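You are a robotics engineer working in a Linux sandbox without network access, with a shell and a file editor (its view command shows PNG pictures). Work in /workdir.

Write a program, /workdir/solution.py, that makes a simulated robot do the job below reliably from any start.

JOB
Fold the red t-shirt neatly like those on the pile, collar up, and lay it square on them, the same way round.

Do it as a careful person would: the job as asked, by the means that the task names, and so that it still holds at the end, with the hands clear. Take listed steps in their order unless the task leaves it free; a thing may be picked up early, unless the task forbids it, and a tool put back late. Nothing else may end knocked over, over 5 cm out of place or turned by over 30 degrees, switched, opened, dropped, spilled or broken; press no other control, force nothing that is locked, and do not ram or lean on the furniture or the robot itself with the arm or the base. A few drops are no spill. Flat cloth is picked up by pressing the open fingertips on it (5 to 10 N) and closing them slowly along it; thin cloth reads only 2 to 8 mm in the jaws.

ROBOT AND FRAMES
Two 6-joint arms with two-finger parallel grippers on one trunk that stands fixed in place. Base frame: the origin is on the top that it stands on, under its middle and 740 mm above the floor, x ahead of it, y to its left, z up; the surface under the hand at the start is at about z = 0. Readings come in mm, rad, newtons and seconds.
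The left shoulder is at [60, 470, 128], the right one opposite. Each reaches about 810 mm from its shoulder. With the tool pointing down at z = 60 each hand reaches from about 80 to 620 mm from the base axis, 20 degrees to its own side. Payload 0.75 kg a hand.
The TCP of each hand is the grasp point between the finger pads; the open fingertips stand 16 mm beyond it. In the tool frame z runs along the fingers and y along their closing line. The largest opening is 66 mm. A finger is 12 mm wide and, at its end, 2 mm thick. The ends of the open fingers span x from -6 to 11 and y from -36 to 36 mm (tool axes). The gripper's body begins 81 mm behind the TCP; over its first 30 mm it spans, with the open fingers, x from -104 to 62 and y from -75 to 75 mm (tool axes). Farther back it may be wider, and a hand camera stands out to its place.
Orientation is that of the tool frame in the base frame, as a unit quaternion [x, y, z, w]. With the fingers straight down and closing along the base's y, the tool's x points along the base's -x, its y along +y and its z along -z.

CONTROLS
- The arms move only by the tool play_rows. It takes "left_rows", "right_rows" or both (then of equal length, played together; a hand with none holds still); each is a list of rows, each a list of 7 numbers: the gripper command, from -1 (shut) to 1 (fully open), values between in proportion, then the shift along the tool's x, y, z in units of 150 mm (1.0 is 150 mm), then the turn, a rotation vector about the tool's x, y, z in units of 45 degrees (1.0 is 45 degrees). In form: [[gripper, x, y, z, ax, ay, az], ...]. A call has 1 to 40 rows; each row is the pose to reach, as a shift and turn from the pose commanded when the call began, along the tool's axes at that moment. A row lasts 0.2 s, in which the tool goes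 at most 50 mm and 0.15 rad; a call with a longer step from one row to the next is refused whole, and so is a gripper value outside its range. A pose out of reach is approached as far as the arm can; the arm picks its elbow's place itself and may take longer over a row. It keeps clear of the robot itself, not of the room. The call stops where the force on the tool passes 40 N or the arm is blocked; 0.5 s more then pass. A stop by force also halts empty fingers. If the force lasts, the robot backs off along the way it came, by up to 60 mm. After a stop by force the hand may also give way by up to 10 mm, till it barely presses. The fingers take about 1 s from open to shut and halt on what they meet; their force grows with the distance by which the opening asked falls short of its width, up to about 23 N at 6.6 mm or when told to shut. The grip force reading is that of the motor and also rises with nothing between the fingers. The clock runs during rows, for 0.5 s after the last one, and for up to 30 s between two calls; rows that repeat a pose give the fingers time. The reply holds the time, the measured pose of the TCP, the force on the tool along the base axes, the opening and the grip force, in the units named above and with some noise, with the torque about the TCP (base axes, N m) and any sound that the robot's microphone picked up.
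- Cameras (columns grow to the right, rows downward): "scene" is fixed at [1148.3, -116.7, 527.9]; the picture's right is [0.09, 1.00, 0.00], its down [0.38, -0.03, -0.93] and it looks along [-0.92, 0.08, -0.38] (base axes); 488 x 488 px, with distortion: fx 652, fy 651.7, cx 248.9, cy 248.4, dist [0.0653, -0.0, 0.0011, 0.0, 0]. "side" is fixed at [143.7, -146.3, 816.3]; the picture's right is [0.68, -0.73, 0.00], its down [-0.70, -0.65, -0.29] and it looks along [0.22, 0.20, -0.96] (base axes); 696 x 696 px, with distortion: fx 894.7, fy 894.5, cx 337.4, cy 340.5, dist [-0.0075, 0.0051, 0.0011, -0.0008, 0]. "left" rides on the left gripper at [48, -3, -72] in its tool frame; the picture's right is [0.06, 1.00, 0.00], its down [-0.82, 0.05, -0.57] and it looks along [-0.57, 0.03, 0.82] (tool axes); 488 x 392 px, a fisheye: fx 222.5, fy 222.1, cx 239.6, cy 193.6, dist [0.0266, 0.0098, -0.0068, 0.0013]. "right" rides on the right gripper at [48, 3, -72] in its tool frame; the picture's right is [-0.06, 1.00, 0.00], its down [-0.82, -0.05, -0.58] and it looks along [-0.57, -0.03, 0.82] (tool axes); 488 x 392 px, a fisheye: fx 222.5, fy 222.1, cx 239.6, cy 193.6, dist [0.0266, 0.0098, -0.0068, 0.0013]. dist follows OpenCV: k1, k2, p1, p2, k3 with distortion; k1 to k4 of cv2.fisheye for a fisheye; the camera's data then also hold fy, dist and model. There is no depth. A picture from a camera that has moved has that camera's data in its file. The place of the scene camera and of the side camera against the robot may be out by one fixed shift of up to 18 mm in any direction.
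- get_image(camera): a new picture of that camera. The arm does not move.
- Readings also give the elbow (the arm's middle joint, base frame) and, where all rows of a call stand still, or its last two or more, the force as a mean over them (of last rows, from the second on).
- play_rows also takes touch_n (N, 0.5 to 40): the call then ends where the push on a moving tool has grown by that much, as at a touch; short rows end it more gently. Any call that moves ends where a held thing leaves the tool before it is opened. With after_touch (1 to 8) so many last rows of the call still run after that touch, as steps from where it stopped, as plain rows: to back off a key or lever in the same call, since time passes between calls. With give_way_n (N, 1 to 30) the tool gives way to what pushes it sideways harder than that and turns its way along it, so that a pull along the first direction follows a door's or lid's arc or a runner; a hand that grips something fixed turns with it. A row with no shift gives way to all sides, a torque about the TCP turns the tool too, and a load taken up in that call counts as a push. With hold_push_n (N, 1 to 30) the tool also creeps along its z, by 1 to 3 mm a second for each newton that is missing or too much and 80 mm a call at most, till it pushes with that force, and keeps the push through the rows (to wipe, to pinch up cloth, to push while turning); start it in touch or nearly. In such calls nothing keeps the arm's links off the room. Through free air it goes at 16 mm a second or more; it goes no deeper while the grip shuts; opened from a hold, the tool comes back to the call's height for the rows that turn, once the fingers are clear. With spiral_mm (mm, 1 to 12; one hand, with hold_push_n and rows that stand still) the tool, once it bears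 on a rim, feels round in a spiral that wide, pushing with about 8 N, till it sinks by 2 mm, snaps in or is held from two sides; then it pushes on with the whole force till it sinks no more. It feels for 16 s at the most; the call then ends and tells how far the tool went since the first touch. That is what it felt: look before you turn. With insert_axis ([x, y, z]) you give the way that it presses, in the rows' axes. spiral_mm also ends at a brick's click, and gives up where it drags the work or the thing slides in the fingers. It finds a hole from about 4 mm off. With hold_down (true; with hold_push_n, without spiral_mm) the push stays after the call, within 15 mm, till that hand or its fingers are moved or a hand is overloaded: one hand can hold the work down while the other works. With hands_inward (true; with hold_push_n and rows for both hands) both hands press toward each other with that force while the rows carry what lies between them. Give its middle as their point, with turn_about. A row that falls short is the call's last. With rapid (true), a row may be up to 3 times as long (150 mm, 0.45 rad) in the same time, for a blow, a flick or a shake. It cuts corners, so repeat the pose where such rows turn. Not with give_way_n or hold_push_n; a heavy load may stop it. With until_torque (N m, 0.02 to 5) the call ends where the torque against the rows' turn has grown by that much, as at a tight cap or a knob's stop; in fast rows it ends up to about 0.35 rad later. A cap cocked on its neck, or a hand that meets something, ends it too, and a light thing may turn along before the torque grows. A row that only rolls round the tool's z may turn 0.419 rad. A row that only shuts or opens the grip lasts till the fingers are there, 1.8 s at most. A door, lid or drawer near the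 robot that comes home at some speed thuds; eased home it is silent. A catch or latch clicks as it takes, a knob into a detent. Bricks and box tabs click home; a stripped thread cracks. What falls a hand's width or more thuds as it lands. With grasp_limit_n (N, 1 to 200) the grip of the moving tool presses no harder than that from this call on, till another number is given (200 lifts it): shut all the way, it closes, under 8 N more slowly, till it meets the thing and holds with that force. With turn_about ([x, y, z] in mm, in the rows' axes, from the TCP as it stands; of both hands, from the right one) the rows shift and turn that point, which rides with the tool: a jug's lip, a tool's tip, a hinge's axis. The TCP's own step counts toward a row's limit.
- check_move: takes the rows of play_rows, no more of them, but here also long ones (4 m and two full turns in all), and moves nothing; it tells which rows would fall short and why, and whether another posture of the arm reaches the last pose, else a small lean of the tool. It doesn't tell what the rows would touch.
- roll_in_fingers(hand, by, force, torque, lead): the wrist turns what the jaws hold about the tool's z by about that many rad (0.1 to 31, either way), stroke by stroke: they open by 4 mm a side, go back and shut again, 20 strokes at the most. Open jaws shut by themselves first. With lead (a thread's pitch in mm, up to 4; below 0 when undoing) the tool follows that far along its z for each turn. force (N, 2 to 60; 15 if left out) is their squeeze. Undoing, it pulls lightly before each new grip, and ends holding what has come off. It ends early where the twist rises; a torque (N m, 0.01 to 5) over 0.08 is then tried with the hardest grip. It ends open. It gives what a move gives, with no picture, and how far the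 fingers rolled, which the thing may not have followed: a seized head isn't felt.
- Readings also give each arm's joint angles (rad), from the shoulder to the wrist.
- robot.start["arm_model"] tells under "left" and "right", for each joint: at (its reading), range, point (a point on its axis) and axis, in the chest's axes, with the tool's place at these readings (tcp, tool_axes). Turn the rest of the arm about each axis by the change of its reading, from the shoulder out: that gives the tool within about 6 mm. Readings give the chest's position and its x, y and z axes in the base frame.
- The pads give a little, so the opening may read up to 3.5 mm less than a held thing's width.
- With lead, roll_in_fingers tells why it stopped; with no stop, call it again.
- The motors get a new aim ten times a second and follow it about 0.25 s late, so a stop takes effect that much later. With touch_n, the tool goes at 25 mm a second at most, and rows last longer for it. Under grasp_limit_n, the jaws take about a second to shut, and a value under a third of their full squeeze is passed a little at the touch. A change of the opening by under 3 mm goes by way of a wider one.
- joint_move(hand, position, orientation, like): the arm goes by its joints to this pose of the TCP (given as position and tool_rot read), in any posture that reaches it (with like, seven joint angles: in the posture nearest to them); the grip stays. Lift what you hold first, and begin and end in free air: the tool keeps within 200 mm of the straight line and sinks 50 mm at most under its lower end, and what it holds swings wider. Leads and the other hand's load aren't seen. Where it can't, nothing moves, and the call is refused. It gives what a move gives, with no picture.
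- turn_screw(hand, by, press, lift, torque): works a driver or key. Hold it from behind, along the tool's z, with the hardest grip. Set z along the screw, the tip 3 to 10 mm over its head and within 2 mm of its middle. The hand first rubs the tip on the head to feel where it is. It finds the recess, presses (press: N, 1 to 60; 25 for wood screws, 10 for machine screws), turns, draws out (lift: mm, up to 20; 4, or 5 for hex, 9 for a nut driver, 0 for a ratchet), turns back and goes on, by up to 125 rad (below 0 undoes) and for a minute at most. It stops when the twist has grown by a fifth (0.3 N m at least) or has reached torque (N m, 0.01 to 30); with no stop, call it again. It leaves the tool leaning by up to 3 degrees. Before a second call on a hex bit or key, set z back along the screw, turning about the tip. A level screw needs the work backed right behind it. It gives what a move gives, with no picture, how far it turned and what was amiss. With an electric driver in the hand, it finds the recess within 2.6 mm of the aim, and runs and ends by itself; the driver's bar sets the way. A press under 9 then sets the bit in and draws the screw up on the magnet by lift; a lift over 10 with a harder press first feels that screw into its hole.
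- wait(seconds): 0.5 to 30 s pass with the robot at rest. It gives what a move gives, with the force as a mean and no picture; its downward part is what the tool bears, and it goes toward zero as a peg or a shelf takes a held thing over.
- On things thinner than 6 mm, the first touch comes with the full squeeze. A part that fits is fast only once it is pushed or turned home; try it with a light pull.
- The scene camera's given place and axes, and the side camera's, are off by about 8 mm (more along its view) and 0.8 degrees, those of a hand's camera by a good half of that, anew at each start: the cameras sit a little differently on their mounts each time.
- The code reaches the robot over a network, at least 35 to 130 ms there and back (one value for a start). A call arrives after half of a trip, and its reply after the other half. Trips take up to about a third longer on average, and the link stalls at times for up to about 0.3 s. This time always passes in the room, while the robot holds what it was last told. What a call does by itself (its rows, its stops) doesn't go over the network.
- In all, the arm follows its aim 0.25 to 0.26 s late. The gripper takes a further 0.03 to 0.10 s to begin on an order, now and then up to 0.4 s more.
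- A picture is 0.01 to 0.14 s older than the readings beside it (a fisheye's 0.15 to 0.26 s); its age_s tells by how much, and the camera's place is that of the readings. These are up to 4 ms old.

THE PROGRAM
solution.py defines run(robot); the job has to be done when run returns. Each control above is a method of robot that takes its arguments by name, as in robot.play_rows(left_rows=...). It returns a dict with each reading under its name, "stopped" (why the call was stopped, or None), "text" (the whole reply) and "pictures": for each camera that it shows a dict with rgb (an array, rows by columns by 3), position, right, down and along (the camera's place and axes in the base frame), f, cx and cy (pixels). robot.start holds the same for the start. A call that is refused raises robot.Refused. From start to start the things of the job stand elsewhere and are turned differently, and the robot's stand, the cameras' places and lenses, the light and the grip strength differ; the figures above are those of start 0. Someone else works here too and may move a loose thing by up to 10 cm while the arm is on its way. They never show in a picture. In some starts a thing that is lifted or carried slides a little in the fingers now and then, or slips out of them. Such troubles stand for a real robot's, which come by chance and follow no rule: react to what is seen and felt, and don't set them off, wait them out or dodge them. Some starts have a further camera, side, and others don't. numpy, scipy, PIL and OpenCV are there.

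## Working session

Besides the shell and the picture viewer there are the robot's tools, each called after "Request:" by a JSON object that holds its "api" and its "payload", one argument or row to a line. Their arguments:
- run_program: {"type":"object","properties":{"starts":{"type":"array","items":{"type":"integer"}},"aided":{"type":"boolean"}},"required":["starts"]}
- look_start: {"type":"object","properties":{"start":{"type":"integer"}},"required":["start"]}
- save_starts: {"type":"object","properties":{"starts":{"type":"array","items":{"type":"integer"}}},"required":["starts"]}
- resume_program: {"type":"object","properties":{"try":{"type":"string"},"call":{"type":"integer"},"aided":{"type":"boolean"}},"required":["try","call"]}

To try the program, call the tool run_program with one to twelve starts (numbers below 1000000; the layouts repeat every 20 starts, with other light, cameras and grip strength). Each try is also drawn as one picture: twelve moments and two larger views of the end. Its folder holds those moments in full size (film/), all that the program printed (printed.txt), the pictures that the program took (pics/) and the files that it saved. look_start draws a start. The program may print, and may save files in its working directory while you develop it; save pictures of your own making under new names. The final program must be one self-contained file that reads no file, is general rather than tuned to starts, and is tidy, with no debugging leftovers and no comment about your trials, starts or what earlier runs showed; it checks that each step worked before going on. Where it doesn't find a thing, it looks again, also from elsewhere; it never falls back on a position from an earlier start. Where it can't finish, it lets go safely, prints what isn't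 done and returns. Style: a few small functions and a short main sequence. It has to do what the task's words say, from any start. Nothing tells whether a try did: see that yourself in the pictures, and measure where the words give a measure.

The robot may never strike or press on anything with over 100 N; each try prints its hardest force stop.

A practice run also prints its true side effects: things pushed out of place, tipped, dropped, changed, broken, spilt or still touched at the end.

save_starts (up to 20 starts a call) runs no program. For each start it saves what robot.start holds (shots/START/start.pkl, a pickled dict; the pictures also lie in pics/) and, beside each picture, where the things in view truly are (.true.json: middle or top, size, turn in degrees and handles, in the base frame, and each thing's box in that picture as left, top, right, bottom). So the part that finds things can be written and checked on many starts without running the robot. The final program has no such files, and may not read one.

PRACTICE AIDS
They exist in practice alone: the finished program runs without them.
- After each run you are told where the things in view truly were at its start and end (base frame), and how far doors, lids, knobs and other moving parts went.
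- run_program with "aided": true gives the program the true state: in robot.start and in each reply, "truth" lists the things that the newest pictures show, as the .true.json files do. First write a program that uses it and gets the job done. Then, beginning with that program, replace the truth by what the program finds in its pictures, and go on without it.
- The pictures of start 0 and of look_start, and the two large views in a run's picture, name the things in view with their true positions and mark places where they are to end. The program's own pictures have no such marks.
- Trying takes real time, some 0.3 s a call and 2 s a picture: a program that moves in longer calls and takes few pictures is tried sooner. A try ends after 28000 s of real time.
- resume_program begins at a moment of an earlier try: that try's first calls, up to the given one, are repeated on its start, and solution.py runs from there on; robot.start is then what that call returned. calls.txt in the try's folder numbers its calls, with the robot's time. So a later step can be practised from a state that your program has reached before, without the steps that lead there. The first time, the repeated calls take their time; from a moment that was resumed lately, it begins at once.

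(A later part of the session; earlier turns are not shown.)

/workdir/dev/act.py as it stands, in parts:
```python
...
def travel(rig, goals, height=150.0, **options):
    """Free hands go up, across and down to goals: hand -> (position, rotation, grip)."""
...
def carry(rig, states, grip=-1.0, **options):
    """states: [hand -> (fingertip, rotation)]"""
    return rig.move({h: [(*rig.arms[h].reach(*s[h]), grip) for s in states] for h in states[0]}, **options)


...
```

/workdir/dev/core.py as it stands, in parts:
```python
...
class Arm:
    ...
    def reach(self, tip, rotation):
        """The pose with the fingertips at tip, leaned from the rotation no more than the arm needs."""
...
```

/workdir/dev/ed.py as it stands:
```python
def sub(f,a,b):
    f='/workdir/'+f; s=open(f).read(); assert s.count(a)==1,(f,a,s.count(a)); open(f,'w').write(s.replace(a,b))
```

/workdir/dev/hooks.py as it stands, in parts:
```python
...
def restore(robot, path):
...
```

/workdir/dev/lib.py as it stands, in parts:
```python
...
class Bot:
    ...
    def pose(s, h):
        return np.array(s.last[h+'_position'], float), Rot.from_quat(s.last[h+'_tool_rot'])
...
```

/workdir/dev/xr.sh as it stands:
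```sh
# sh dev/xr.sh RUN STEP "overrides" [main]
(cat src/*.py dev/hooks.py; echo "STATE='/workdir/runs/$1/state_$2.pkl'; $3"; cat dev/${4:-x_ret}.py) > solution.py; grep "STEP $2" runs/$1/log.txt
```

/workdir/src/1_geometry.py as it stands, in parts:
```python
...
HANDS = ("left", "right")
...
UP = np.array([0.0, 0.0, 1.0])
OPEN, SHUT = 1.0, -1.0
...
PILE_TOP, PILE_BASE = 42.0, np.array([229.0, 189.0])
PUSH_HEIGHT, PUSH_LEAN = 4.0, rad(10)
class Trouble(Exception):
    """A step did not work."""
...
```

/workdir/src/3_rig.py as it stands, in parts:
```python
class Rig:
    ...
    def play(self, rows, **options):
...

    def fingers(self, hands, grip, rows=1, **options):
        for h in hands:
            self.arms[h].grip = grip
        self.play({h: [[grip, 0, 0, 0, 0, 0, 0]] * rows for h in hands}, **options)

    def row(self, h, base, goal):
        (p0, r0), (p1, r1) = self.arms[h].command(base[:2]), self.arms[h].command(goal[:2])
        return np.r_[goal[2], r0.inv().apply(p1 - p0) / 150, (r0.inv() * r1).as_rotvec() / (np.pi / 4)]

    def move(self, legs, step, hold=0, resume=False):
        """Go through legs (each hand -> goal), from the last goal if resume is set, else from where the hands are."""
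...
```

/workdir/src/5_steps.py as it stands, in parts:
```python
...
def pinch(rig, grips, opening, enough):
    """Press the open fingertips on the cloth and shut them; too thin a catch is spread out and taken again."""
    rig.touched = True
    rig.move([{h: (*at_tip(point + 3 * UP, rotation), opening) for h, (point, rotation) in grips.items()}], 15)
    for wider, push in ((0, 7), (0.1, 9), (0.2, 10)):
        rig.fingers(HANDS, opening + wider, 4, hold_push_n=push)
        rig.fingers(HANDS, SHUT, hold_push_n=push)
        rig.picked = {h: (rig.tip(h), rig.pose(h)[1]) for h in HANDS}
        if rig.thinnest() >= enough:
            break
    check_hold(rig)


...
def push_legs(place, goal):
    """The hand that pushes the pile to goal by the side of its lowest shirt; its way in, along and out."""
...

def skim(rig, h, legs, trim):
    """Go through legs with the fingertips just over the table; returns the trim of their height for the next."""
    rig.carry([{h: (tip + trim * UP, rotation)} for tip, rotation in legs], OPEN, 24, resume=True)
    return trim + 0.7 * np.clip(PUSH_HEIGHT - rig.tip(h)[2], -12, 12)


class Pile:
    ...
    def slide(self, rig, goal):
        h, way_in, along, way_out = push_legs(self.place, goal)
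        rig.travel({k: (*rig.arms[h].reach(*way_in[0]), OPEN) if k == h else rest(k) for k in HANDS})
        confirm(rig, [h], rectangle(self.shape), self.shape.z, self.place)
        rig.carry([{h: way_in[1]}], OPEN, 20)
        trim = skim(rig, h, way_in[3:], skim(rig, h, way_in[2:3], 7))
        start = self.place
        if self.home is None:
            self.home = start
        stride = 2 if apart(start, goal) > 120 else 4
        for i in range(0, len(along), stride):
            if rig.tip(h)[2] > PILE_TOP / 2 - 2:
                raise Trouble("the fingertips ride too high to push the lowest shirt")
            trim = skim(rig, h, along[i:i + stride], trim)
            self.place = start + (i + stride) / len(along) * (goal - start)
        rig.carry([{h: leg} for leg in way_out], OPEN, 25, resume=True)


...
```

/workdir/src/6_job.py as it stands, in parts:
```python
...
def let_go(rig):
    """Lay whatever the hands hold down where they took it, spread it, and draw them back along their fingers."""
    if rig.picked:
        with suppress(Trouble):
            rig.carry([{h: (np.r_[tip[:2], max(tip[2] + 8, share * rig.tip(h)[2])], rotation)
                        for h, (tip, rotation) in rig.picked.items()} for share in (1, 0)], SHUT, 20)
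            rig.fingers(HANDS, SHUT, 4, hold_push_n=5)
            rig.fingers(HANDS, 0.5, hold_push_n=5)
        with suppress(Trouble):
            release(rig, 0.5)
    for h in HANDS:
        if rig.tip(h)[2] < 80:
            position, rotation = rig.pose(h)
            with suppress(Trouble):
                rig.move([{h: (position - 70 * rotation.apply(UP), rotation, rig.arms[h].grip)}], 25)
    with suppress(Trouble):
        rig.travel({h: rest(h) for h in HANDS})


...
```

```bash
cd /workdir && for s in 100 101 102 103 104 105 106 107 108 109 110 111; do echo "== $s"; awk '/STEP stack/{f=1} /STEP check_stack/{f=0} f' runs/029_start$s/log.txt | grep -E "MEAS|^#" | cut -c1-150 | sed -n '2p;6,8p'; done
```

```text
== 100
MEAS strip [299.4 -54.2] -29.8 [434.2 153.9] [-76.   7.]
#51 t=89.0 real=355 | l [325. -10.   8.] F=[-3.  3. 10.] w=6.1 | r [270. -97.   7.] F=[-3. -2.  9.] w=6.3  
#52 t=95.2 real=420 | l [270. 225. 298.] F=[ 4. -3.  2.] w=6.1 | r [247. 128. 287.] F=[-3. -9. -4.] w=4.9  
#53 t=99.8 real=473 | l [478. 177.  60.] F=[-6.  3.  2.] w=6.2 | r [450.  74.  54.] F=[-8. -8.  2.] w=4.9  
== 101
MEAS strip [308.2 -49.9] -28.0 [431.4 160.7] [-75.  -1.]
#63 t=113.7 real=416 | l [334.  -1.   7.] F=[ 0.  1. 10.] w=4.5 | r [278. -97.   5.] F=[-1. -2. 10.] w=6.2  
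#64 t=119.9 real=485 | l [283. 252. 297.] F=[ 5. -4.  2.] w=4.3 | r [262. 145. 287.] F=[ -4. -10.  -5.] w=6.1  
#65 t=124.5 real=530 | l [494. 214.  59.] F=[-7.  3.  1.] w=4.3 | r [471. 105.  57.] F=[-2.  0.  3.] w=5.3  
== 102
MEAS strip [309.5  64. ] -151.7 [428.7 165.9] [-85.   5.]
#39 t=70.4 real=315 | l [285. 116.   6.] F=[-2.  3. 10.] w=4.6 | r [342.  16.   9.] F=[-1. -2. 10.] w=6.9  
#40 t=76.7 real=398 | l [ 343. -145.  291.] F=[ 1. -0.  2.] w=4.4 | r [ 392. -244.  291.] F=[6. 4. 0.] w=6.7  
#41 t=81.4 real=457 | l [ 143. -233.   58.] F=[-0.  2.  3.] w=4.4 | r [ 188. -345.   67.] F=[ 4.  2. -0.] w=6.7  
== 103
MEAS strip [308.9 -55.7] -28.3 [441.5 146.3] [-76.  -1.]
#51 t=93.1 real=376 | l [334. -14.   7.] F=[-4.  5. 10.] w=4.6 | r [ 281. -100.    9.] F=[-2. -3.  9.] w=6.2  
#52 t=99.4 real=439 | l [173. 275. 301.] F=[ 3. -3.  3.] w=4.6 | r [169. 177. 289.] F=[ -3. -11.  -4.] w=4.9  
#53 t=104.0 real=500 | l [390. 256.  61.] F=[-4.  2.  2.] w=4.6 | r [380. 153.  58.] F=[-1.  0.  5.] w=4.9  
== 104
MEAS strip [312.1 -52.7] -28.8 [446.  156.9] [-76.  -6.]
#51 t=95.7 real=344 | l [335.  -8.   4.] F=[ 0.  1. 10.] w=3.9 | r [281. -97.   9.] F=[-3. -4.  9.] w=6.4  
#52 t=102.0 real=406 | l [264. 245. 298.] F=[ 4. -3.  3.] w=3.6 | r [241. 146. 291.] F=[-1. -1.  2.] w=6.0  
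#53 t=106.7 real=455 | l [471. 195.  57.] F=[-8.  3.  0.] w=3.9 | r [440.  94.  59.] F=[-8. -8.  4.] w=6.4  
== 105
MEAS strip [311.5 -53.4] -28.3 [438.6 149.6] [-75.  -1.]
#51 t=93.7 real=343 | l [337.  -6.  11.] F=[-2.  3. 11.] w=4.7 | r [283. -97.  10.] F=[-2. -3. 11.] w=5.0  
#52 t=100.9 real=422 | l [123. 304. 301.] F=[ 2. -1.  2.] w=4.6 | r [119. 197. 294.] F=[0. 1. 3.] w=4.9  
#53 t=105.6 real=482 | l [342. 290.  64.] F=[-4.  2.  1.] w=4.6 | r [327. 185.  59.] F=[ -8. -10.   4.] w=4.9  
== 106
MEAS strip [307.2 -47.4] -28.3 [437.  159.6] [-76.  -4.]
#51 t=87.1 real=296 | l [333.   3.  11.] F=[-2.  2. 10.] w=3.8 | r [277. -94.   7.] F=[-1. -2.  9.] w=7.6  
#52 t=93.9 real=357 | l [137. 315. 302.] F=[ 1. -3.  2.] w=3.9 | r [132. 202. 290.] F=[-0. -5. -1.] w=7.5  
#53 t=98.5 real=413 | l [353. 300.  64.] F=[-6. -1.  1.] w=3.9 | r [344. 184.  59.] F=[-0.  2.  3.] w=7.6  
== 107
MEAS strip [314.6 -56.6] -28.7 [445.2 148.1] [-78.  -2.]
#51 t=89.6 real=354 | l [339. -13.   8.] F=[-4.  7. 11.] w=5.1 | r [ 286. -100.   12.] F=[-2. -2. 10.] w=6.7  
#52 t=95.8 real=419 | l [178. 278. 301.] F=[ 1. -1.  1.] w=5.1 | r [156. 182. 284.] F=[ -2. -12.  -5.] w=6.7  
#53 t=100.4 real=471 | l [387. 231.  61.] F=[-6.  2.  0.] w=5.1 | r [358. 130.  60.] F=[-6. -8.  6.] w=6.3  
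== 108
MEAS strip [307.3 -55.2] -28.8 [433.8 157.2] [-73.   4.]
#49 t=84.6 real=322 | l [332.  -8.  10.] F=[-5.  5.  9.] w=5.6 | r [ 279. -101.    8.] F=[-2. -5. 11.] w=4.7  
#50 t=90.8 real=400 | l [152. 290. 302.] F=[ 2. -1.  0.] w=5.6 | r [153. 181. 288.] F=[ -2. -11.  -5.] w=4.4  
#51 t=95.5 real=455 | l [368. 286.  64.] F=[-6.  0.  2.] w=5.6 | r [363. 175.  56.] F=[-6. -8.  3.] w=4.4  
== 109
MEAS strip [306.2 -53.6] -27.6 [435.1 155.5] [-74.  -1.]
#51 t=94.9 real=379 | l [330.  -7.   6.] F=[-3.  4.  9.] w=6.5 | r [ 278. -100.   10.] F=[-1. -3. 10.] w=6.6  
#52 t=101.3 real=512 | l [164. 288. 300.] F=[ 1. -3.  3.] w=4.9 | r [137. 185. 288.] F=[ -0. -10.  -4.] w=4.7  
#53 t=106.0 real=596 | l [372. 232.  61.] F=[-6.  1.  1.] w=4.9 | r [339. 128.  60.] F=[-2. -1.  5.] w=4.7  
== 110
MEAS strip [308.8 -56.2] -28.1 [441.  157.1] [-76.  -4.]
#51 t=95.2 real=395 | l [333.  -8.   8.] F=[-3.  3. 10.] w=6.1 | r [ 280. -102.    8.] F=[-2. -4.  9.] w=6.5  
#52 t=101.4 real=459 | l [242. 261. 299.] F=[ 5. -3.  2.] w=5.3 | r [221. 158. 288.] F=[ -3. -11.  -5.] w=6.3  
#53 t=106.0 real=514 | l [452. 224.  61.] F=[-7.  2.  2.] w=5.3 | r [426. 120.  57.] F=[-10. -10.   4.] w=6.4  
== 111
MEAS strip [307.8 -52. ] -28.5 [439.2 158.3] [-74.  -4.]
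#51 t=93.2 real=393 | l [333.  -6.   3.] F=[ 0.  1. 10.] w=4.0 | r [278. -97.   9.] F=[-2. -2. 11.] w=6.5  
#52 t=99.5 real=502 | l [167. 293. 304.] F=[ 2. -3.  3.] w=3.7 | r [154. 187. 291.] F=[-1. -3.  0.] w=6.0  
#53 t=104.2 real=547 | l [381. 270.  63.] F=[-5.  0.  0.] w=3.7 | r [362. 162.  57.] F=[ -7. -11.   5.] w=6.1  
```

```bash
cd /workdir && sed -n 30,42p runs/029_start101/calls.txt | cut -c1-300; cat dev/x_pat.py; for s in 100 103 104 105 106 107 108 109 110 111; do echo "== $s"; awk '/STEP fetch_pile/{f=1} /STEP stack/{f=0} /STEP return/{f=1} f' runs/029_start$s/log.txt | grep -E "^#" | grep -v "| r" | cut -d'|' -f2 | cut -c3-40 | tr '\n' ';' | sed 's/  */ /g; s/w=[0-9.]*//g'; echo; done
```

```text
30 54.4 s play_rows
31 54.5 s get_image
32 62.4 s play_rows
33 62.4 s get_image
34 64.6 s play_rows
35 65.5 s play_rows
36 66.3 s play_rows
37 67.7 s play_rows
38 69.0 s play_rows
39 70.2 s play_rows
40 71.4 s play_rows
41 74.8 s play_rows
42 78.0 s play_rows

def snap(rig, tag):
    r = rig.robot.get_image(camera='scene'); cv2.imwrite('q_%s.png' % tag, r['pictures']['scene']['rgb'][:, :, ::-1])
    s=[t for t in r['truth'] if t['name']=='red t-shirt'][0]; print(tag, s['centre'], s['top_z'], s['corners'], [rig.tip(h).round() for h in HANDS])
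def run(robot):
    rig, pile = restore(robot, STATE)
    snap(rig, '0')
    for k, (u, reach) in enumerate(((-45, 52), (20, 52), (88, 52))):
        rig.carry([astride(spot(pile.place, u, 125), reach)], 0.5, 30)
        rig.carry([astride(spot(pile.place, u, 60), reach)], 0.5, 15, resume=True)
        rig.fingers(HANDS, 0.5, 5, hold_push_n=5); snap(rig, '%da' % (k+1))
        rig.carry([astride(spot(pile.place, u, 130), reach)], 0.5, 20); snap(rig, '%db' % (k+1))
    rig.travel({h: rest(h) for h in HANDS}); robot.wait(seconds=2); snap(rig, '4')
    pile.look(rig)
== 100
 [381. 454. 14.] F=[ 1. -0. 2.] ; [382. 427. 8.] F=[-6. 0. 2.] ; [387. 412. 6.] F=[-5. 1. 2.] ; [407. 370. 5.] F=[-6. 4. 7.] ; [421. 328. 5.] F=[-5. 3. 4.] ; [429. 284. 5.] F=[-4. 3. 2.] ; [431. 239. 4.] F=[-5. 5. 3.] ; [440. 271. 106.] F=[ 1. -1. -4.] ; [358. 9. 15.] F=[-6. 9. -1.] ; [360. 29. 1.] F=[ 5. -14. 1.] w; [369. 49. 1.] F=[ 6. -11. -2.] w; [395. 91. 4.] F=[ 6. -10. -2.] w; [413. 134. 6.] F=[ 7. -8. -2.] ; [423. 177. 6.] F=[ 7. -8. -2.] ; [427. 221. 6.] F=[ 8. -5. -2.] ; [435. 187. 107.] F=[ 0. -2. -2.] ;
== 103
 [352. 533. 14.] F=[1. 0. 2.]  ; [345. 508. 7.] F=[ 5. 1. -2.] ; [343. 490. 6.] F=[ 6. 2. -2.] ; [337. 442. 6.] F=[ 6. 1. -1.] ; [329. 399. 5.] F=[ 5. 1. -0.] ; [320. 354. 5.] F=[-0. 2. 1.] ; [312. 312. 5.] F=[-2. 2. 2.] ; [318. 345. 114.] F=[ 1. -0. -4.] ; [293. 73. 14.] F=[ 1. -1. 3.] ; [292. 100. 1.] F=[ 4. -8. -1.] ; [293. 116. 4.] F=[ 4. -7. -1.] ; [296. 162. 8.] F=[ 4. -7. -1.] ; [301. 206. 5.] F=[ 4. -7. -2.] ; [309. 250. 5.] F=[ 6. -6. -1.] ; [319. 293. 5.] F=[ 5. -5. -2.] ; [311. 262. 113.] F=[ 0. -1. -4.] ;
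== 104
 [423. 626. 16.] F=[2. 2. 4.]  ; [423. 599. 5.] F=[ 6. 3. -2.] ; [423. 583. 4.] F=[ 7. 4. -2.] ; [432. 498. 5.] F=[ 7. 2. -1.] ; [432. 417. 4.] F=[ 6. 1. -2.] ; [426. 335. 10.] F=[-6. 1. 1.] ; [414. 255. 6.] F=[-6. 2. 1.] ; [425. 291. 109.] F=[ 1. -1. -4.] ; [345. 29. 20.] F=[ 2. -2. 3.] ; [349. 59. 0.] F=[ 7. -11. -2.] w; [352. 73. 4.] F=[ 6. -10. -3.] w; [377. 153. 8.] F=[ 6. -8. -1.] ; [403. 231. 8.] F=[ 7. -6. -2.] ; [426. 308. 6.] F=[ 8. -5. -1.] ; [443. 389. 6.] F=[ 6. -3. -2.] ; [445. 354. 113.] F=[ 1. 1. -5.] ;
== 105
 [369. 589. 14.] F=[0. 1. 2.]  ; [355. 566. 5.] F=[7. 4. 0.]  ; [346. 551. 5.] F=[ 6. 4. -0.] ; [314. 500. 7.] F=[ 4. 3. -1.] ; [288. 451. 7.] F=[6. 3. 4.]  ; [266. 398. 5.] F=[6. 2. 3.]  ; [246. 343. 5.] F=[2. 1. 2.]  ; [248. 381. 115.] F=[-0. -1. -4.] ; [236. 101. 16.] F=[ 0. -1. 2.] ; [237. 130. 4.] F=[ 2. -7. -2.] ; [237. 145. 4.] F=[ 3. -7. -2.] ; [236. 205. 6.] F=[ 3. -6. -2.] ; [237. 261. 4.] F=[ 2. -6. -2.] ; [243. 319. 7.] F=[ 2. -5. 0.] ; [256. 377. 5.] F=[ 4. -4. -2.] ; [235. 348. 114.] F=[ 0. -0. -3.] ;
== 106
 [365. 684. 13.] F=[1. 1. 3.]  ; [356. 664. 6.] F=[4. 8. 2.]  ; [351. 649. 5.] F=[6. 6. 0.]  ; [326. 571. 5.] F=[6. 6. 0.]  ; [303. 496. 6.] F=[ 5. 2. -0.] ; [285. 422. 6.] F=[4. 1. 2.]  ; [266. 347. 6.] F=[-4. 3. 2.] ; [266. 385. 116.] F=[ 0. 0. -3.] ; [258. 103. 17.] F=[ 1. -1. 3.] ; [256. 129. 4.] F=[ 3. -8. -0.] ; [257. 147. 4.] F=[ 3. -8. -1.] ; [256. 226. 6.] F=[ 4. -5. -2.] ; [263. 303. 6.] F=[ 3. -4. -2.] ; [279. 379. 5.] F=[ 4. -5. -0.] ; [299. 454. 6.] F=[ 2. -4. 5.] ; [282. 423. 115.] F=[ 2. 0. -3.] ;
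== 107
 [367. 580. 16.] F=[1. 2. 3.]  ; [362. 551. 5.] F=[ 6. 4. -3.] ; [360. 534. 5.] F=[ 6. 2. -2.] ; [356. 472. 6.] F=[ 6. 1. -2.] ; [348. 411. 6.] F=[ 5. 0. -2.] ; [335. 352. 6.] F=[-4. 2. 0.] ; [322. 292. 5.] F=[-4. 4. 2.] ; [335. 328. 112.] F=[ 1. -1. -3.] ; [260. 57. 18.] F=[ 2. -2. 2.] ; [267. 85. 2.] F=[ 4. -7. -3.] ; [271. 101. 4.] F=[ 3. -8. -2.] ; [291. 160. 6.] F=[ 4. -8. -1.] ; [310. 219. 6.] F=[ 5. -5. -3.] ; [329. 278. 7.] F=[ 4. -4. -3.] ; [343. 338. 4.] F=[ 6. -3. -2.] ; [338. 306. 111.] F=[ 1. -0. -4.] ;
== 108
 [282. 439. 15.] F=[2. 0. 3.]  ; [282. 413. 10.] F=[-1. 1. 2.] ; [282. 398. 6.] F=[-4. 4. 7.] ; [292. 363. 5.] F=[-3. 1. 1.] ; [300. 332. 4.] F=[-4. 5. 6.] ; [300. 365. 112.] F=[-1. -0. -4.] ; [298. 82. 18.] F=[ 0. -2. 3.] ; [298. 112. 4.] F=[ 4. -7. -3.] ; [300. 128. 5.] F=[ 4. -9. -2.] ; [310. 166. 5.] F=[ 4. -7. -2.] ; [293. 197. 6.] F=[ 4. -6. -2.] ; [295. 164. 112.] F=[-0. 1. -4.] ;
== 109
 [394. 532. 15.] F=[2. 1. 3.]  ; [383. 504. 6.] F=[ 5. 2. -2.] ; [377. 489. 6.] F=[ 7. 2. -2.] ; [361. 437. 5.] F=[ 7. 1. -1.] ; [346. 390. 4.] F=[ 7. -1. -2.] ; [330. 342. 4.] F=[ 5. -1. -0.] ; [310. 297. 5.] F=[-0. 1. -1.] ; [321. 330. 112.] F=[ 1. -1. -4.] ; [226. 71. 18.] F=[ 1. -0. 2.] ; [235. 99. 4.] F=[ 2. -8. -2.] ; [239. 112. 5.] F=[ 2. -8. -1.] ; [259. 162. 5.] F=[ 3. -8. -1.] ; [279. 208. 6.] F=[ 4. -6. -2.] ; [300. 254. 4.] F=[ 4. -6. -1.] ; [322. 300. 5.] F=[ 4. -4. -1.] ; [310. 271. 114.] F=[ 1. -1. -4.] ;
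== 110
 [370. 594. 15.] F=[1. 0. 3.]  ; [373. 566. 6.] F=[ 5. 2. -1.] ; [373. 551. 4.] F=[ 7. 2. -0.] ; [386. 484. 6.] F=[2. 2. 1.]  ; [391. 415. 7.] F=[-4. 0. 2.] ; [393. 349. 7.] F=[-6. 2. 2.] ; [388. 283. 6.] F=[-5. 3. 2.] ; [395. 317. 112.] F=[-0. -0. -3.] ; [347. 51. 18.] F=[ 1. -1. 2.] ; [347. 77. 1.] F=[ 5. -10. -0.] w; [351. 95. 2.] F=[ 6. -10. -2.] w; [367. 161. 5.] F=[ 6. -7. -2.] ; [381. 225. 6.] F=[ 6. -6. -2.] ; [393. 290. 6.] F=[ 6. -5. -2.] ; [399. 355. 6.] F=[ 7. -4. -2.] ; [401. 324. 111.] F=[ 0. 0. -5.] ;
== 111
 [353. 527. 14.] F=[0. 1. 3.]  ; [346. 499. 6.] F=[ 6. 2. -2.] ; [343. 483. 5.] F=[ 5. 1. -2.] ; [335. 441. 6.] F=[ 5. 1. -3.] ; [329. 401. 4.] F=[ 6. -0. -1.] ; [321. 360. 4.] F=[ 5. 0. -1.] ; [310. 323. 5.] F=[-3. 2. 1.] ; [317. 357. 112.] F=[ 1. -1. -4.] ; [264. 87. 18.] F=[ 0. -0. 4.] ; [266. 116. 4.] F=[ 3. -8. -2.] ; [266. 131. 5.] F=[ 4. -8. -1.] ; [273. 173. 4.] F=[ 2. -6. -3.] ; [285. 211. 5.] F=[ 4. -6. -2.] ; [301. 247. 5.] F=[ 5. -5. -3.] ; [320. 286. 6.] F=[ 3. -4. -2.] ; [313. 254. 112.] F=[ 2. -1. -3.] ;
```

View /workdir/runs/029_start101/film.png

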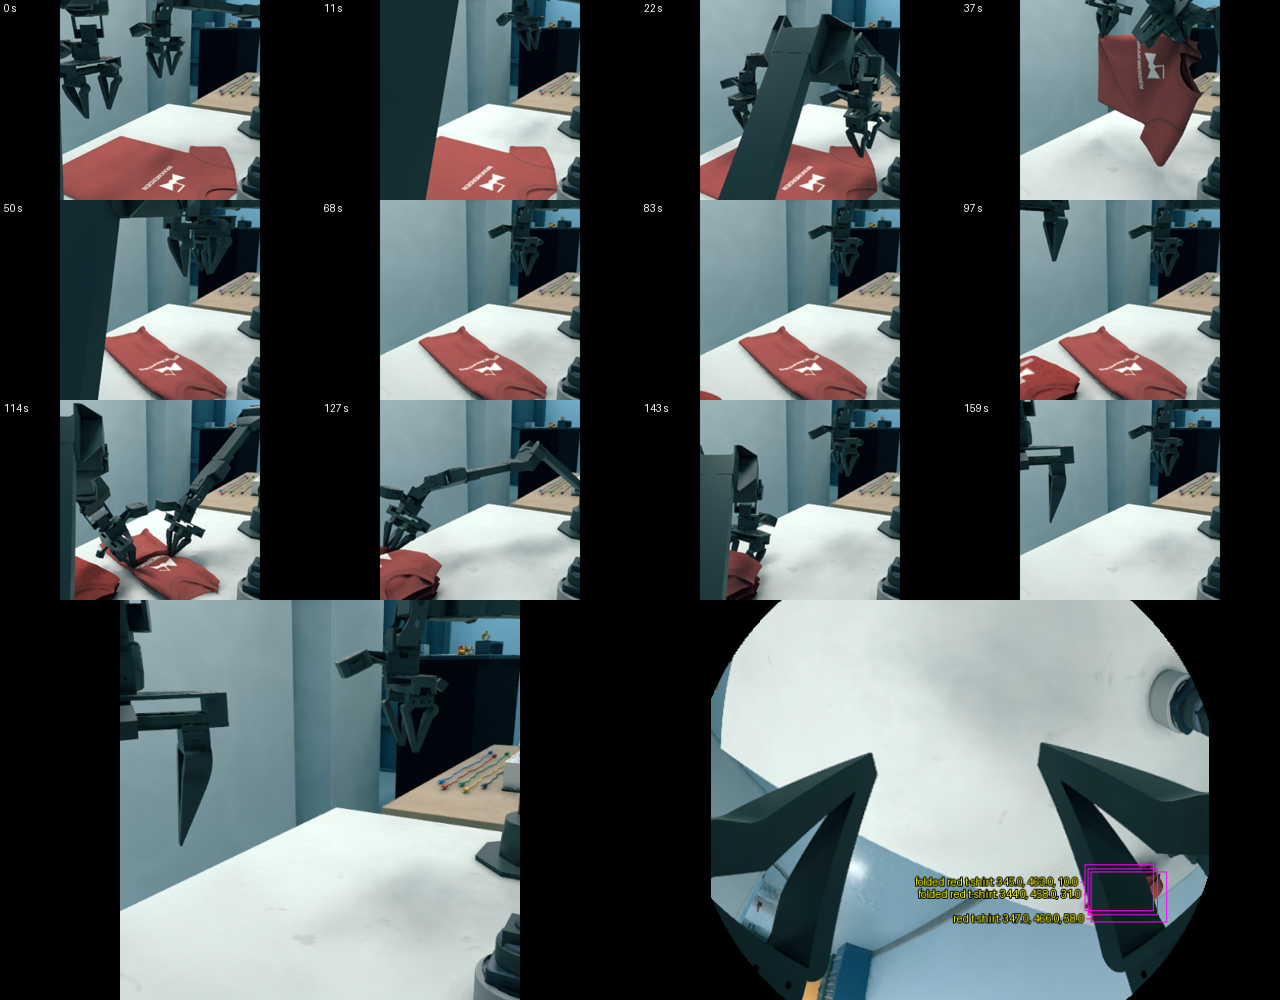

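```bash
cd /workdir && cat > dev/x_tab.py <<'E'

def run(robot):
    rig, pile, strip = restore(robot, STATE)
    h, way_in, along, way_out = push_legs(np.array(FROM), np.array(TO))
    for tip, rot in [way_in[3]] + along[1:4:2]:
        rig.travel({h: (*rig.arms[h].reach(tip + 60 * UP, rot), OPEN)})
        rig.carry([{h: (tip + 16 * UP, rot)}], OPEN, 20)
        o = '%s lean %s:' % (tip.round(), np.degrees(rig.pose(h)[1].as_euler('ZXY')).round(1))
        for dz in (12, 8, 4, 0, -4, -8, -12):
            rig.carry([{h: (tip + dz * UP, rot)}], OPEN, 20, resume=True)
            o += ' | cmd %.0f z %.1f Fz %.0f' % (tip[2] + dz, rig.tip(h)[2], rig.reply[h + '_force'][2])
        print(o)
E
sh dev/xr.sh 029_start101 stack "FROM=[351.5,458.2,rad(29.2)]; TO=[372.,179.,rad(-21)]" x_tab
```

```text
STEP stack 55
```

Request:
{"api": "resume_program", "payload": {
  "try": "029_start101",
  "call": 55,
  "aided": true
}}

```text
start 101: the program crashed; ended at 108 s after 9 calls; force stops 2, the hardest at 51 N; side effects: lw pile was pushed out of place; picture: runs/030_start101/film.png
truly, at the start (base frame, mm): red t-shirt middle [271.0, 11.0, 2.0], its own corners (two of the hem, then the upper outer ends) [[497.0, -162.0, 2.0], [507.0, 171.0, 2.0], [164.0, 267.0, 3.0], [149.0, -238.0, 3.0]], the middle of its top edge [68.0, 17.0, 2.0], 100% lying open; folded red t-shirt middle [340.0, 459.0, 31.0], turned 119.0 degrees; folded red t-shirt middle [338.0, 470.0, 10.0], turned 116.0 degrees
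truly, at the end (base frame, mm): red t-shirt middle [285.0, -46.0, 9.0], its own corners (two of the hem, then the upper outer ends) [[474.0, -177.0, 2.0], [496.0, -140.0, 2.0], [176.0, -66.0, 1.0], [199.0, 37.0, 6.0]], the middle of its top edge [111.0, 51.0, 2.0], 47% lying open; folded red t-shirt middle [393.0, 187.0, 10.0], turned 77.0 degrees; folded red t-shirt middle [391.0, 176.0, 31.0], turned 78.0 degrees
Traceback (most recent call last):
  File "solution.py", line 917, in run
    rig.carry([{h: (tip + dz * UP, rot)}], OPEN, 20, resume=True)
    ~~~~~~~~~^^^^^^^^^^^^^^^^^^^^^^^^^^^^^^^^^^^^^^^^^^^^^^^^^^^^
  File "solution.py", line 257, in carry
    self.move([{h: (*self.arms[h].reach(*leg[h]), grip) for h in leg} for leg in legs], step, **options)
    ~~~~~~~~~^^^^^^^^^^^^^^^^^^^^^^^^^^^^^^^^^^^^^^^^^^^^^^^^^^^^^^^^^^^^^^^^^^^^^^^^^^^^^^^^^^^^^^^^^^^
  File "solution.py", line 242, in move
    self.play({h: [self.row(h, base[h], goals[h]) for goals in path[:40]] for h in base})
    ~~~~~~~~~^^^^^^^^^^^^^^^^^^^^^^^^^^^^^^^^^^^^^^^^^^^^^^^^^^^^^^^^^^^^^^^^^^^^^^^^^^^^
  File "solution.py", line 856, in _p
    try: _CALLS[0] += 1; _play(self, rows, **k)
                         ~~~~~^^^^^^^^^^^^^^^^^
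  File "solution.py", line 227, in play
    raise Trouble(self.reply["stopped"])
<run_path>.Trouble: stopped in row 1 (left hand): the force on the tool passed its limit at 51 N (the readings are from after the stop); the commanded pose is now the measured one
```

```bash
cd /workdir && cat runs/030_start101/log.txt | cut -c1-200; grep -E "^#2[23] " runs/029_start1*/log.txt | cut -c1-160
```

```text
#1 t=101.0 real=197 | l [318. 552.  68.] F=[ 1. -0.  2.] w=65.3  
#2 t=102.2 real=198 | l [321. 552.  21.] F=[1. 1. 3.] w=65.3  
#3 t=103.0 real=198 | l [321. 552.  17.] F=[-0.  0.  3.] w=65.3  
#4 t=103.7 real=200 | l [321. 553.  12.] F=[0. 1. 3.] w=65.3  
#5 t=104.5 real=200 | l [321. 553.   9.] F=[1. 0. 3.] w=65.3  
#6 t=105.3 real=201 | l [321. 553.   4.] F=[1. 1. 2.] w=65.3  
#7 t=106.0 real=201 | l [322. 553.   3.] F=[-7. -2. 19.] w=64.1  
#8 t=106.8 real=202 | l [322. 553.   3.] F=[-10.  -3.  35.] w=63.6  
#9 t=107.7 real=202 | l [322. 554.   3.] F=[-0.  0.  4.] w=65.3 stopped in row 1 (left hand): the force on the tool passed its limit at 51 N (the readings are from after the stop); the commanded pose 
runs/029_start100/log.txt:#22 t=25.5 real=59 | l [161.  21.   2.] F=[ 1.  1. 13.] w=52.6 | r [532.  16.   8.] F=[-5. -6.  6.] w=52.9  
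runs/029_start100/log.txt:#23 t=31.0 real=119 | l [162.  22.   2.] F=[ 1. -2. 10.] w=6.1 | r [536.  20.   8.] F=[-8. -8.  9.] w=5.1  
runs/029_start101/log.txt:#22 t=25.8 real=46 | l [114. -67.  -1.] F=[ 0. -3. 14.] w=53.2 | r [484. -72.   0.] F=[0. 0. 5.] w=52.4  
runs/029_start101/log.txt:#23 t=31.3 real=101 | l [116. -67.  -1.] F=[-0.  4.  9.] w=5.4 | r [486. -71.  -1.] F=[ 2.  1. 10.] w=4.1  
runs/029_start102/log.txt:#22 t=28.3 real=61 | l [424. 151.   1.] F=[-4.  4. 14.] w=52.6 | r [61. 94.  2.] F=[ 0.  4. 11.] w=55.3  
runs/029_start102/log.txt:#23 t=33.9 real=126 | l [424. 151.   1.] F=[ 0.  0. 10.] w=4.8 | r [61. 94.  1.] F=[ 1. -5. 10.] w=4.2  
runs/029_start103/log.txt:#22 t=28.3 real=65 | l [ 92. -21.   2.] F=[-1. -3. 12.] w=52.2 | r [458. -55.   4.] F=[-7. -8.  9.] w=53.2  
runs/029_start103/log.txt:#23 t=34.0 real=132 | l [ 93. -20.   2.] F=[ 1. -5. 10.] w=4.6 | r [460. -55.   4.] F=[-4. -4.  9.] w=3.6  
runs/029_start104/log.txt:#22 t=28.9 real=66 | l [104.  26.   1.] F=[ 0. -4. 16.] w=51.3 | r [472.   5.   6.] F=[-7. -9.  8.] w=52.4  
runs/029_start104/log.txt:#23 t=34.5 real=126 | l [105.  28.   0.] F=[ 0. -2.  9.] w=6.6 | r [474.   7.   6.] F=[-7. -9.  9.] w=4.1  
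runs/029_start105/log.txt:#22 t=27.8 real=60 | l [108. -79.   5.] F=[ 1. -2. 12.] w=52.4 | r [479. -29.   7.] F=[-7. -8.  9.] w=53.2  
runs/029_start105/log.txt:#23 t=33.4 real=114 | l [109. -79.   5.] F=[-0.  1. 10.] w=5.4 | r [480. -28.   7.] F=[-1. -0. 10.] w=4.2  
runs/029_start106/log.txt:#22 t=27.2 real=58 | l [121. -50.   6.] F=[ 1. -1.  8.] w=52.7 | r [492. -56.   2.] F=[-6. -5.  8.] w=52.6  
runs/029_start106/log.txt:#23 t=29.6 real=85 | l [122. -50.   6.] F=[1. 1. 9.] w=3.9 | r [494. -56.   2.] F=[-6. -7.  9.] w=3.2  
runs/029_start107/log.txt:#22 t=26.7 real=58 | l [142. -21.   6.] F=[ 1. -1. 11.] w=53.1 | r [515.  -2.  11.] F=[-8. -7.  8.] w=53.2  
runs/029_start107/log.txt:#23 t=32.3 real=129 | l [144. -21.   6.] F=[ 2. -4.  9.] w=3.7 | r [517.   0.  11.] F=[-6. -7. 11.] w=3.9  
runs/029_start108/log.txt:#22 t=26.5 real=60 | l [ 89. -66.   5.] F=[ 2. -4. 10.] w=52.7 | r [442.  54.   6.] F=[-6. -9.  9.] w=52.4  
runs/029_start108/log.txt:#23 t=32.1 real=122 | l [ 91. -66.   5.] F=[ 1. -2.  9.] w=4.4 | r [444.  58.   6.] F=[-3. -2. 10.] w=4.8  
runs/029_start109/log.txt:#22 t=28.2 real=58 | l [  98. -102.    2.] F=[ 0. -7. 12.] w=52.8 | r [470. -80.   5.] F=[ 3.  2. 13.] w=53.0  
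runs/029_start109/log.txt:#23 t=34.0 real=135 | l [ 101. -103.    2.] F=[-0.  1.  9.] w=3.3 | r [470. -80.   5.] F=[ 0. -0.  8.] w=5.7  
runs/029_start110/log.txt:#22 t=26.5 real=50 | l [112. -26.   1.] F=[ 0.  1. 13.] w=53.0 | r [483. -11.   5.] F=[-8. -9.  8.] w=52.9  
runs/029_start110/log.txt:#23 t=32.2 real=114 | l [113. -27.   1.] F=[ 1. -1.  8.] w=5.5 | r [486.  -9.   4.] F=[-3. -4. 10.] w=5.5  
runs/029_start111/log.txt:#22 t=28.0 real=55 | l [ 93. -17.  -2.] F=[-0. -0. 11.] w=52.6 | r [464. -17.   4.] F=[-4. -5.  8.] w=53.0  
runs/029_start111/log.txt:#23 t=33.6 real=119 | l [ 94. -18.  -1.] F=[1. 2. 9.] w=4.0 | r [466. -15.   4.] F=[-3. -5. 10.] w=4.1  
```

```bash
cd /workdir && python3 - <<'E'
import sys; sys.path.insert(0,'dev')
from ed import sub
sub('src/3_rig.py','''    def fingers(self, hands, grip, rows=1, **options):
        for h in hands:
            self.arms[h].grip = grip
        self.play({h: [[grip, 0, 0, 0, 0, 0, 0]] * rows for h in hands}, **options)
''','''    def fingers(self, hands, grip, rows=1, **options):
        for h in hands:
            self.arms[h].grip = grip
        self.play({h: [[grip, 0, 0, 0, 0, 0, 0]] * rows for h in hands}, **options)

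    def press(self, hands, grip, force, rows=1):
        """Set the fingers while their tips bear on what is under them."""
        self.aim = {}
        self.fingers(hands, grip, rows, hold_push_n=force)
''')
sub('src/5_steps.py','''        rig.fingers(HANDS, opening + wider, 4, hold_push_n=push)
        rig.fingers(HANDS, SHUT, hold_push_n=push)
''','''        rig.press(HANDS, opening + wider, push, 4)
        rig.press(HANDS, SHUT, push)
''')
sub('src/6_job.py','''            rig.fingers(HANDS, SHUT, 4, hold_push_n=5)
            rig.fingers(HANDS, 0.5, hold_push_n=5)
''','''            rig.press(HANDS, SHUT, 5, 4)
            rig.press(HANDS, 0.5, 5)
''')
sub('src/5_steps.py','''def skim(rig, h, legs, trim):
    """Go through legs with the fingertips just over the table; returns the trim of their height for the next."""
    rig.carry([{h: (tip + trim * UP, rotation)} for tip, rotation in legs], OPEN, 24, resume=True)
    return trim + 0.7 * np.clip(PUSH_HEIGHT - rig.tip(h)[2], -12, 12)
''','''class Skimmer:
    """A hand that has felt for the table and keeps its fingertips just over it."""

    def __init__(self, rig, h):
        rig.press([h], OPEN, 3, 7)
        self.rig, self.h = rig, h
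        self.table, self.trim = rig.tip(h)[2], 10

    def height(self):
        return self.rig.tip(self.h)[2] - self.table

    def go(self, legs):
        rise = (self.table + self.trim) * UP
        self.rig.carry([{self.h: (tip + rise, rotation)} for tip, rotation in legs], OPEN, 24, resume=True)
        if self.rig.reply[self.h + "_force"][2] > 8:
            self.table += np.clip(self.height(), 0, PUSH_HEIGHT)
        self.trim += 0.7 * np.clip(PUSH_HEIGHT - self.height(), -12, 12)
''')
sub('src/5_steps.py','''        trim = skim(rig, h, way_in[3:], skim(rig, h, way_in[2:3], 7))
''','''        hand = Skimmer(rig, h)
        for leg in way_in[2:]:
            hand.go([leg])
''')
sub('src/5_steps.py','''            if rig.tip(h)[2] > PILE_TOP / 2 - 2:
                raise Trouble("the fingertips ride too high to push the lowest shirt")
            trim = skim(rig, h, along[i:i + stride], trim)
''','''            if hand.height() > PILE_TOP / 2 - 2:
                raise Trouble("the fingertips ride too high to push the lowest shirt")
            hand.go(along[i:i + stride])
''')
E
cat > dev/x_ret.py <<'E'

_go = Skimmer.go
def go(self, legs):
    _go(self, legs); rig, h = self.rig, self.h
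    o='table %.1f trim %.1f height %.1f tip %s F %s'%(self.table, self.trim, self.height(), rig.tip(h).round(), np.round(rig.reply[h+'_force']))
    print(o)
Skimmer.go = go
def run(robot):
    a = restore(robot, STATE)
    globals()[STATE.split('state_')[1][:-4]](*a)
E
sh dev/xr.sh 029_start101 fetch_pile "pass"
```

```text
STEP fetch_pile 29
```

Request:
{"api": "resume_program", "payload": {
  "try": "029_start101",
  "call": 29,
  "aided": true
}}

```text
start 101: the program ran to its end; ended at 80 s after 15 calls; force stops 0; side effects: lw pile was pushed out of place; picture: runs/031_start101/film.png
truly, at the start (base frame, mm): red t-shirt middle [271.0, 11.0, 2.0], its own corners (two of the hem, then the upper outer ends) [[497.0, -162.0, 2.0], [507.0, 171.0, 2.0], [164.0, 267.0, 3.0], [149.0, -238.0, 3.0]], the middle of its top edge [68.0, 17.0, 2.0], 100% lying open; folded red t-shirt middle [340.0, 459.0, 31.0], turned 119.0 degrees; folded red t-shirt middle [338.0, 470.0, 10.0], turned 116.0 degrees
truly, at the end (base frame, mm): red t-shirt middle [285.0, -46.0, 9.0], its own corners (two of the hem, then the upper outer ends) [[474.0, -177.0, 2.0], [496.0, -140.0, 2.0], [176.0, -66.0, 1.0], [199.0, 37.0, 6.0]], the middle of its top edge [111.0, 51.0, 2.0], 47% lying open; folded red t-shirt middle [356.0, 174.0, 31.0], turned 72.0 degrees; folded red t-shirt middle [360.0, 180.0, 10.0], turned 71.0 degrees
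table 6.4 trim 7.2 height 8.0 tip [308. 565.  14.] F [ 3.  2. -3.]
table 6.4 trim 4.3 height 8.1 tip [316. 551.  14.] F [-1.  0.  0.]
table 6.4 trim 3.3 height 5.4 tip [364. 486.  12.] F [-5.  0. -0.]
table 6.4 trim 3.3 height 4.0 tip [399. 416.  10.] F [-6.  2.  0.]
table 6.4 trim 2.8 height 4.7 tip [417. 339.  11.] F [-5.  2.  0.]
table 6.4 trim 2.7 height 4.1 tip [418. 260.  11.] F [-6.  2. -0.]
```

```bash
cd /workdir && cat runs/031_start101/log.txt | cut -c1-200; sh dev/xr.sh 029_start104 return_pile "pass"
```

```text
#1 t=54.0 real=163 | l [284. 424. 310.] F=[-4. -0. -5.] w=65.3 | r [ 250. -272.  228.] F=[-1. -1. -1.] w=65.8  
SEARCH 4 140 [350. 458.] 29 0.834
MEAS pile [351.4 458.2] 29.0 [205.4 173.4] [34. -1.]
STAGE [351. 458.] 29 -> [371. 179.] -21
#3 t=62.4 real=172 | l [298. 592. 134.] F=[ 0. -0.  4.] w=65.3 | r [ 250. -270.  224.] F=[-3. -2. -0.] w=65.8  
SEARCH 4 18 [350. 458.] 29 0.551
SEARCH 4 130 [350. 458.] 29 0.551
#5 t=64.9 real=175 | l [298. 590.  13.] F=[-0.  0.  2.] w=65.3  
#6 t=66.8 real=177 | l [299. 590.   6.] F=[1. 1. 4.] w=65.3  
#7 t=67.8 real=177 | l [308. 565.  14.] F=[ 3.  2. -3.] w=65.3  
#8 t=68.5 real=179 | l [316. 551.  14.] F=[-1.  0.  0.] w=65.3  
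#9 t=69.9 real=180 | l [364. 486.  12.] F=[-5.  0. -0.] w=65.3  
#10 t=71.3 real=182 | l [399. 416.  10.] F=[-6.  2.  0.] w=65.3  
#11 t=72.7 real=185 | l [417. 339.  11.] F=[-5.  2.  0.] w=65.3  
#12 t=74.2 real=187 | l [418. 260.  11.] F=[-6.  2. -0.] w=65.3  
#13 t=76.2 real=189 | l [429. 294. 108.] F=[ 0. -1. -4.] w=65.3  
#14 t=80.4 real=191 | l [281. 216. 307.] F=[-4.  6. -6.] w=65.3 | r [ 251. -269.  224.] F=[1. 1. 1.] w=65.8  
SEARCH 4 140 [362. 170.] -21 0.816
MEAS pile [364.  172.6] -17.4 [206.8 173.8] [36. -4.]
STAGE [364. 173.] -17 -> [364. 173.] -17
STEP return_pile 57
```

```bash
cd /workdir && python3 - <<'E'
import sys; sys.path.insert(0,'dev')
from ed import sub
sub('src/5_steps.py','rig.press([h], OPEN, 3, 7)','rig.press([h], OPEN, 5, 12)')
sub('dev/x_ret.py',"def go(self, legs):\n","def go(self, legs):\n    if self.trim == 10: print('touch', self.rig.tip(self.h).round(1), self.rig.reply[self.h+'_force'])\n")
E
sh dev/xr.sh 029_start101 fetch_pile "pass"
```

```text
STEP fetch_pile 29
```

Request:
{"api": "resume_program", "payload": {
  "try": "029_start101",
  "call": 29,
  "aided": true
}}

```text
start 101: the program ran to its end; ended at 80 s after 15 calls; force stops 0; side effects: lw pile was pushed out of place; picture: runs/032_start101/film.png
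truly, at the start (base frame, mm): red t-shirt middle [271.0, 11.0, 2.0], its own corners (two of the hem, then the upper outer ends) [[497.0, -162.0, 2.0], [507.0, 171.0, 2.0], [164.0, 267.0, 3.0], [149.0, -238.0, 3.0]], the middle of its top edge [68.0, 17.0, 2.0], 100% lying open; folded red t-shirt middle [340.0, 459.0, 31.0], turned 119.0 degrees; folded red t-shirt middle [338.0, 470.0, 10.0], turned 116.0 degrees
truly, at the end (base frame, mm): red t-shirt middle [285.0, -46.0, 9.0], its own corners (two of the hem, then the upper outer ends) [[474.0, -177.0, 2.0], [496.0, -140.0, 2.0], [176.0, -66.0, 1.0], [199.0, 37.0, 6.0]], the middle of its top edge [111.0, 51.0, 2.0], 47% lying open; folded red t-shirt middle [350.0, 175.0, 31.0], turned 71.0 degrees; folded red t-shirt middle [355.0, 180.0, 10.0], turned 70.0 degrees
touch [299.7 589.9   3. ] [-0.5, 0.5, 4.3]
table 3.0 trim 6.7 height 8.6 tip [306. 564.  12.] F [-1.  1. -4.]
table 3.0 trim 3.2 height 9.1 tip [314. 550.  12.] F [-2. -0. -1.]
table 3.0 trim 0.8 height 7.4 tip [364. 486.  10.] F [-5. -0. -1.]
table 3.0 trim -0.0 height 5.1 tip [398. 415.   8.] F [-6.  1.  1.]
table 3.0 trim -0.6 height 4.8 tip [416. 339.   8.] F [-5.  2.  1.]
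table 3.0 trim -1.5 height 5.3 tip [416. 258.   8.] F [-5.  3.  0.]
```

```bash
cd /workdir && sh dev/xr.sh 029_start104 return_pile "pass"
```

```text
STEP return_pile 57
```

Request:
{"api": "resume_program", "payload": {
  "try": "029_start104",
  "call": 57,
  "aided": true
}}

```text
start 104: the program ran to its end; ended at 141 s after 15 calls; force stops 0; side effects: none; picture: runs/033_start104/film.png
truly, at the start (base frame, mm): red t-shirt middle [267.0, 97.0, 2.0], its own corners (two of the hem, then the upper outer ends) [[486.0, -86.0, 2.0], [510.0, 246.0, 2.0], [170.0, 356.0, 3.0], [135.0, -147.0, 3.0]], the middle of its top edge [64.0, 111.0, 2.0], 100% lying open; folded red t-shirt middle [418.0, 482.0, 31.0], turned 92.0 degrees; folded red t-shirt middle [419.0, 490.0, 10.0], turned 90.0 degrees
truly, at the end (base frame, mm): red t-shirt middle [437.0, 501.0, 61.0], its own corners (two of the hem, then the upper outer ends) [[353.0, 483.0, 45.0], [379.0, 553.0, 47.0], [370.0, 497.0, 49.0], [374.0, 550.0, 70.0]], the middle of its top edge [325.0, 501.0, 43.0], 25% lying open; folded red t-shirt middle [429.0, 492.0, 31.0], turned 91.0 degrees; folded red t-shirt middle [426.0, 494.0, 10.0], turned 90.0 degrees
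touch [343.7  31.2  -1.5] [0.8, -1.8, 7.2]
table -1.5 trim 12.1 height 1.0 tip [342.  56.  -1.] F [  6. -13.   1.]
table -1.5 trim 14.1 height 1.2 tip [349.  76.  -0.] F [  7. -11.  -1.]
table -1.5 trim 12.0 height 7.1 tip [373. 156.   6.] F [ 6. -8. -1.]
table -1.5 trim 9.7 height 7.3 tip [398. 234.   6.] F [ 6. -6. -2.]
table -1.5 trim 7.8 height 6.7 tip [419. 312.   5.] F [ 7. -4. -2.]
table -1.5 trim 6.1 height 6.4 tip [435. 393.   5.] F [ 6. -2. -1.]
```

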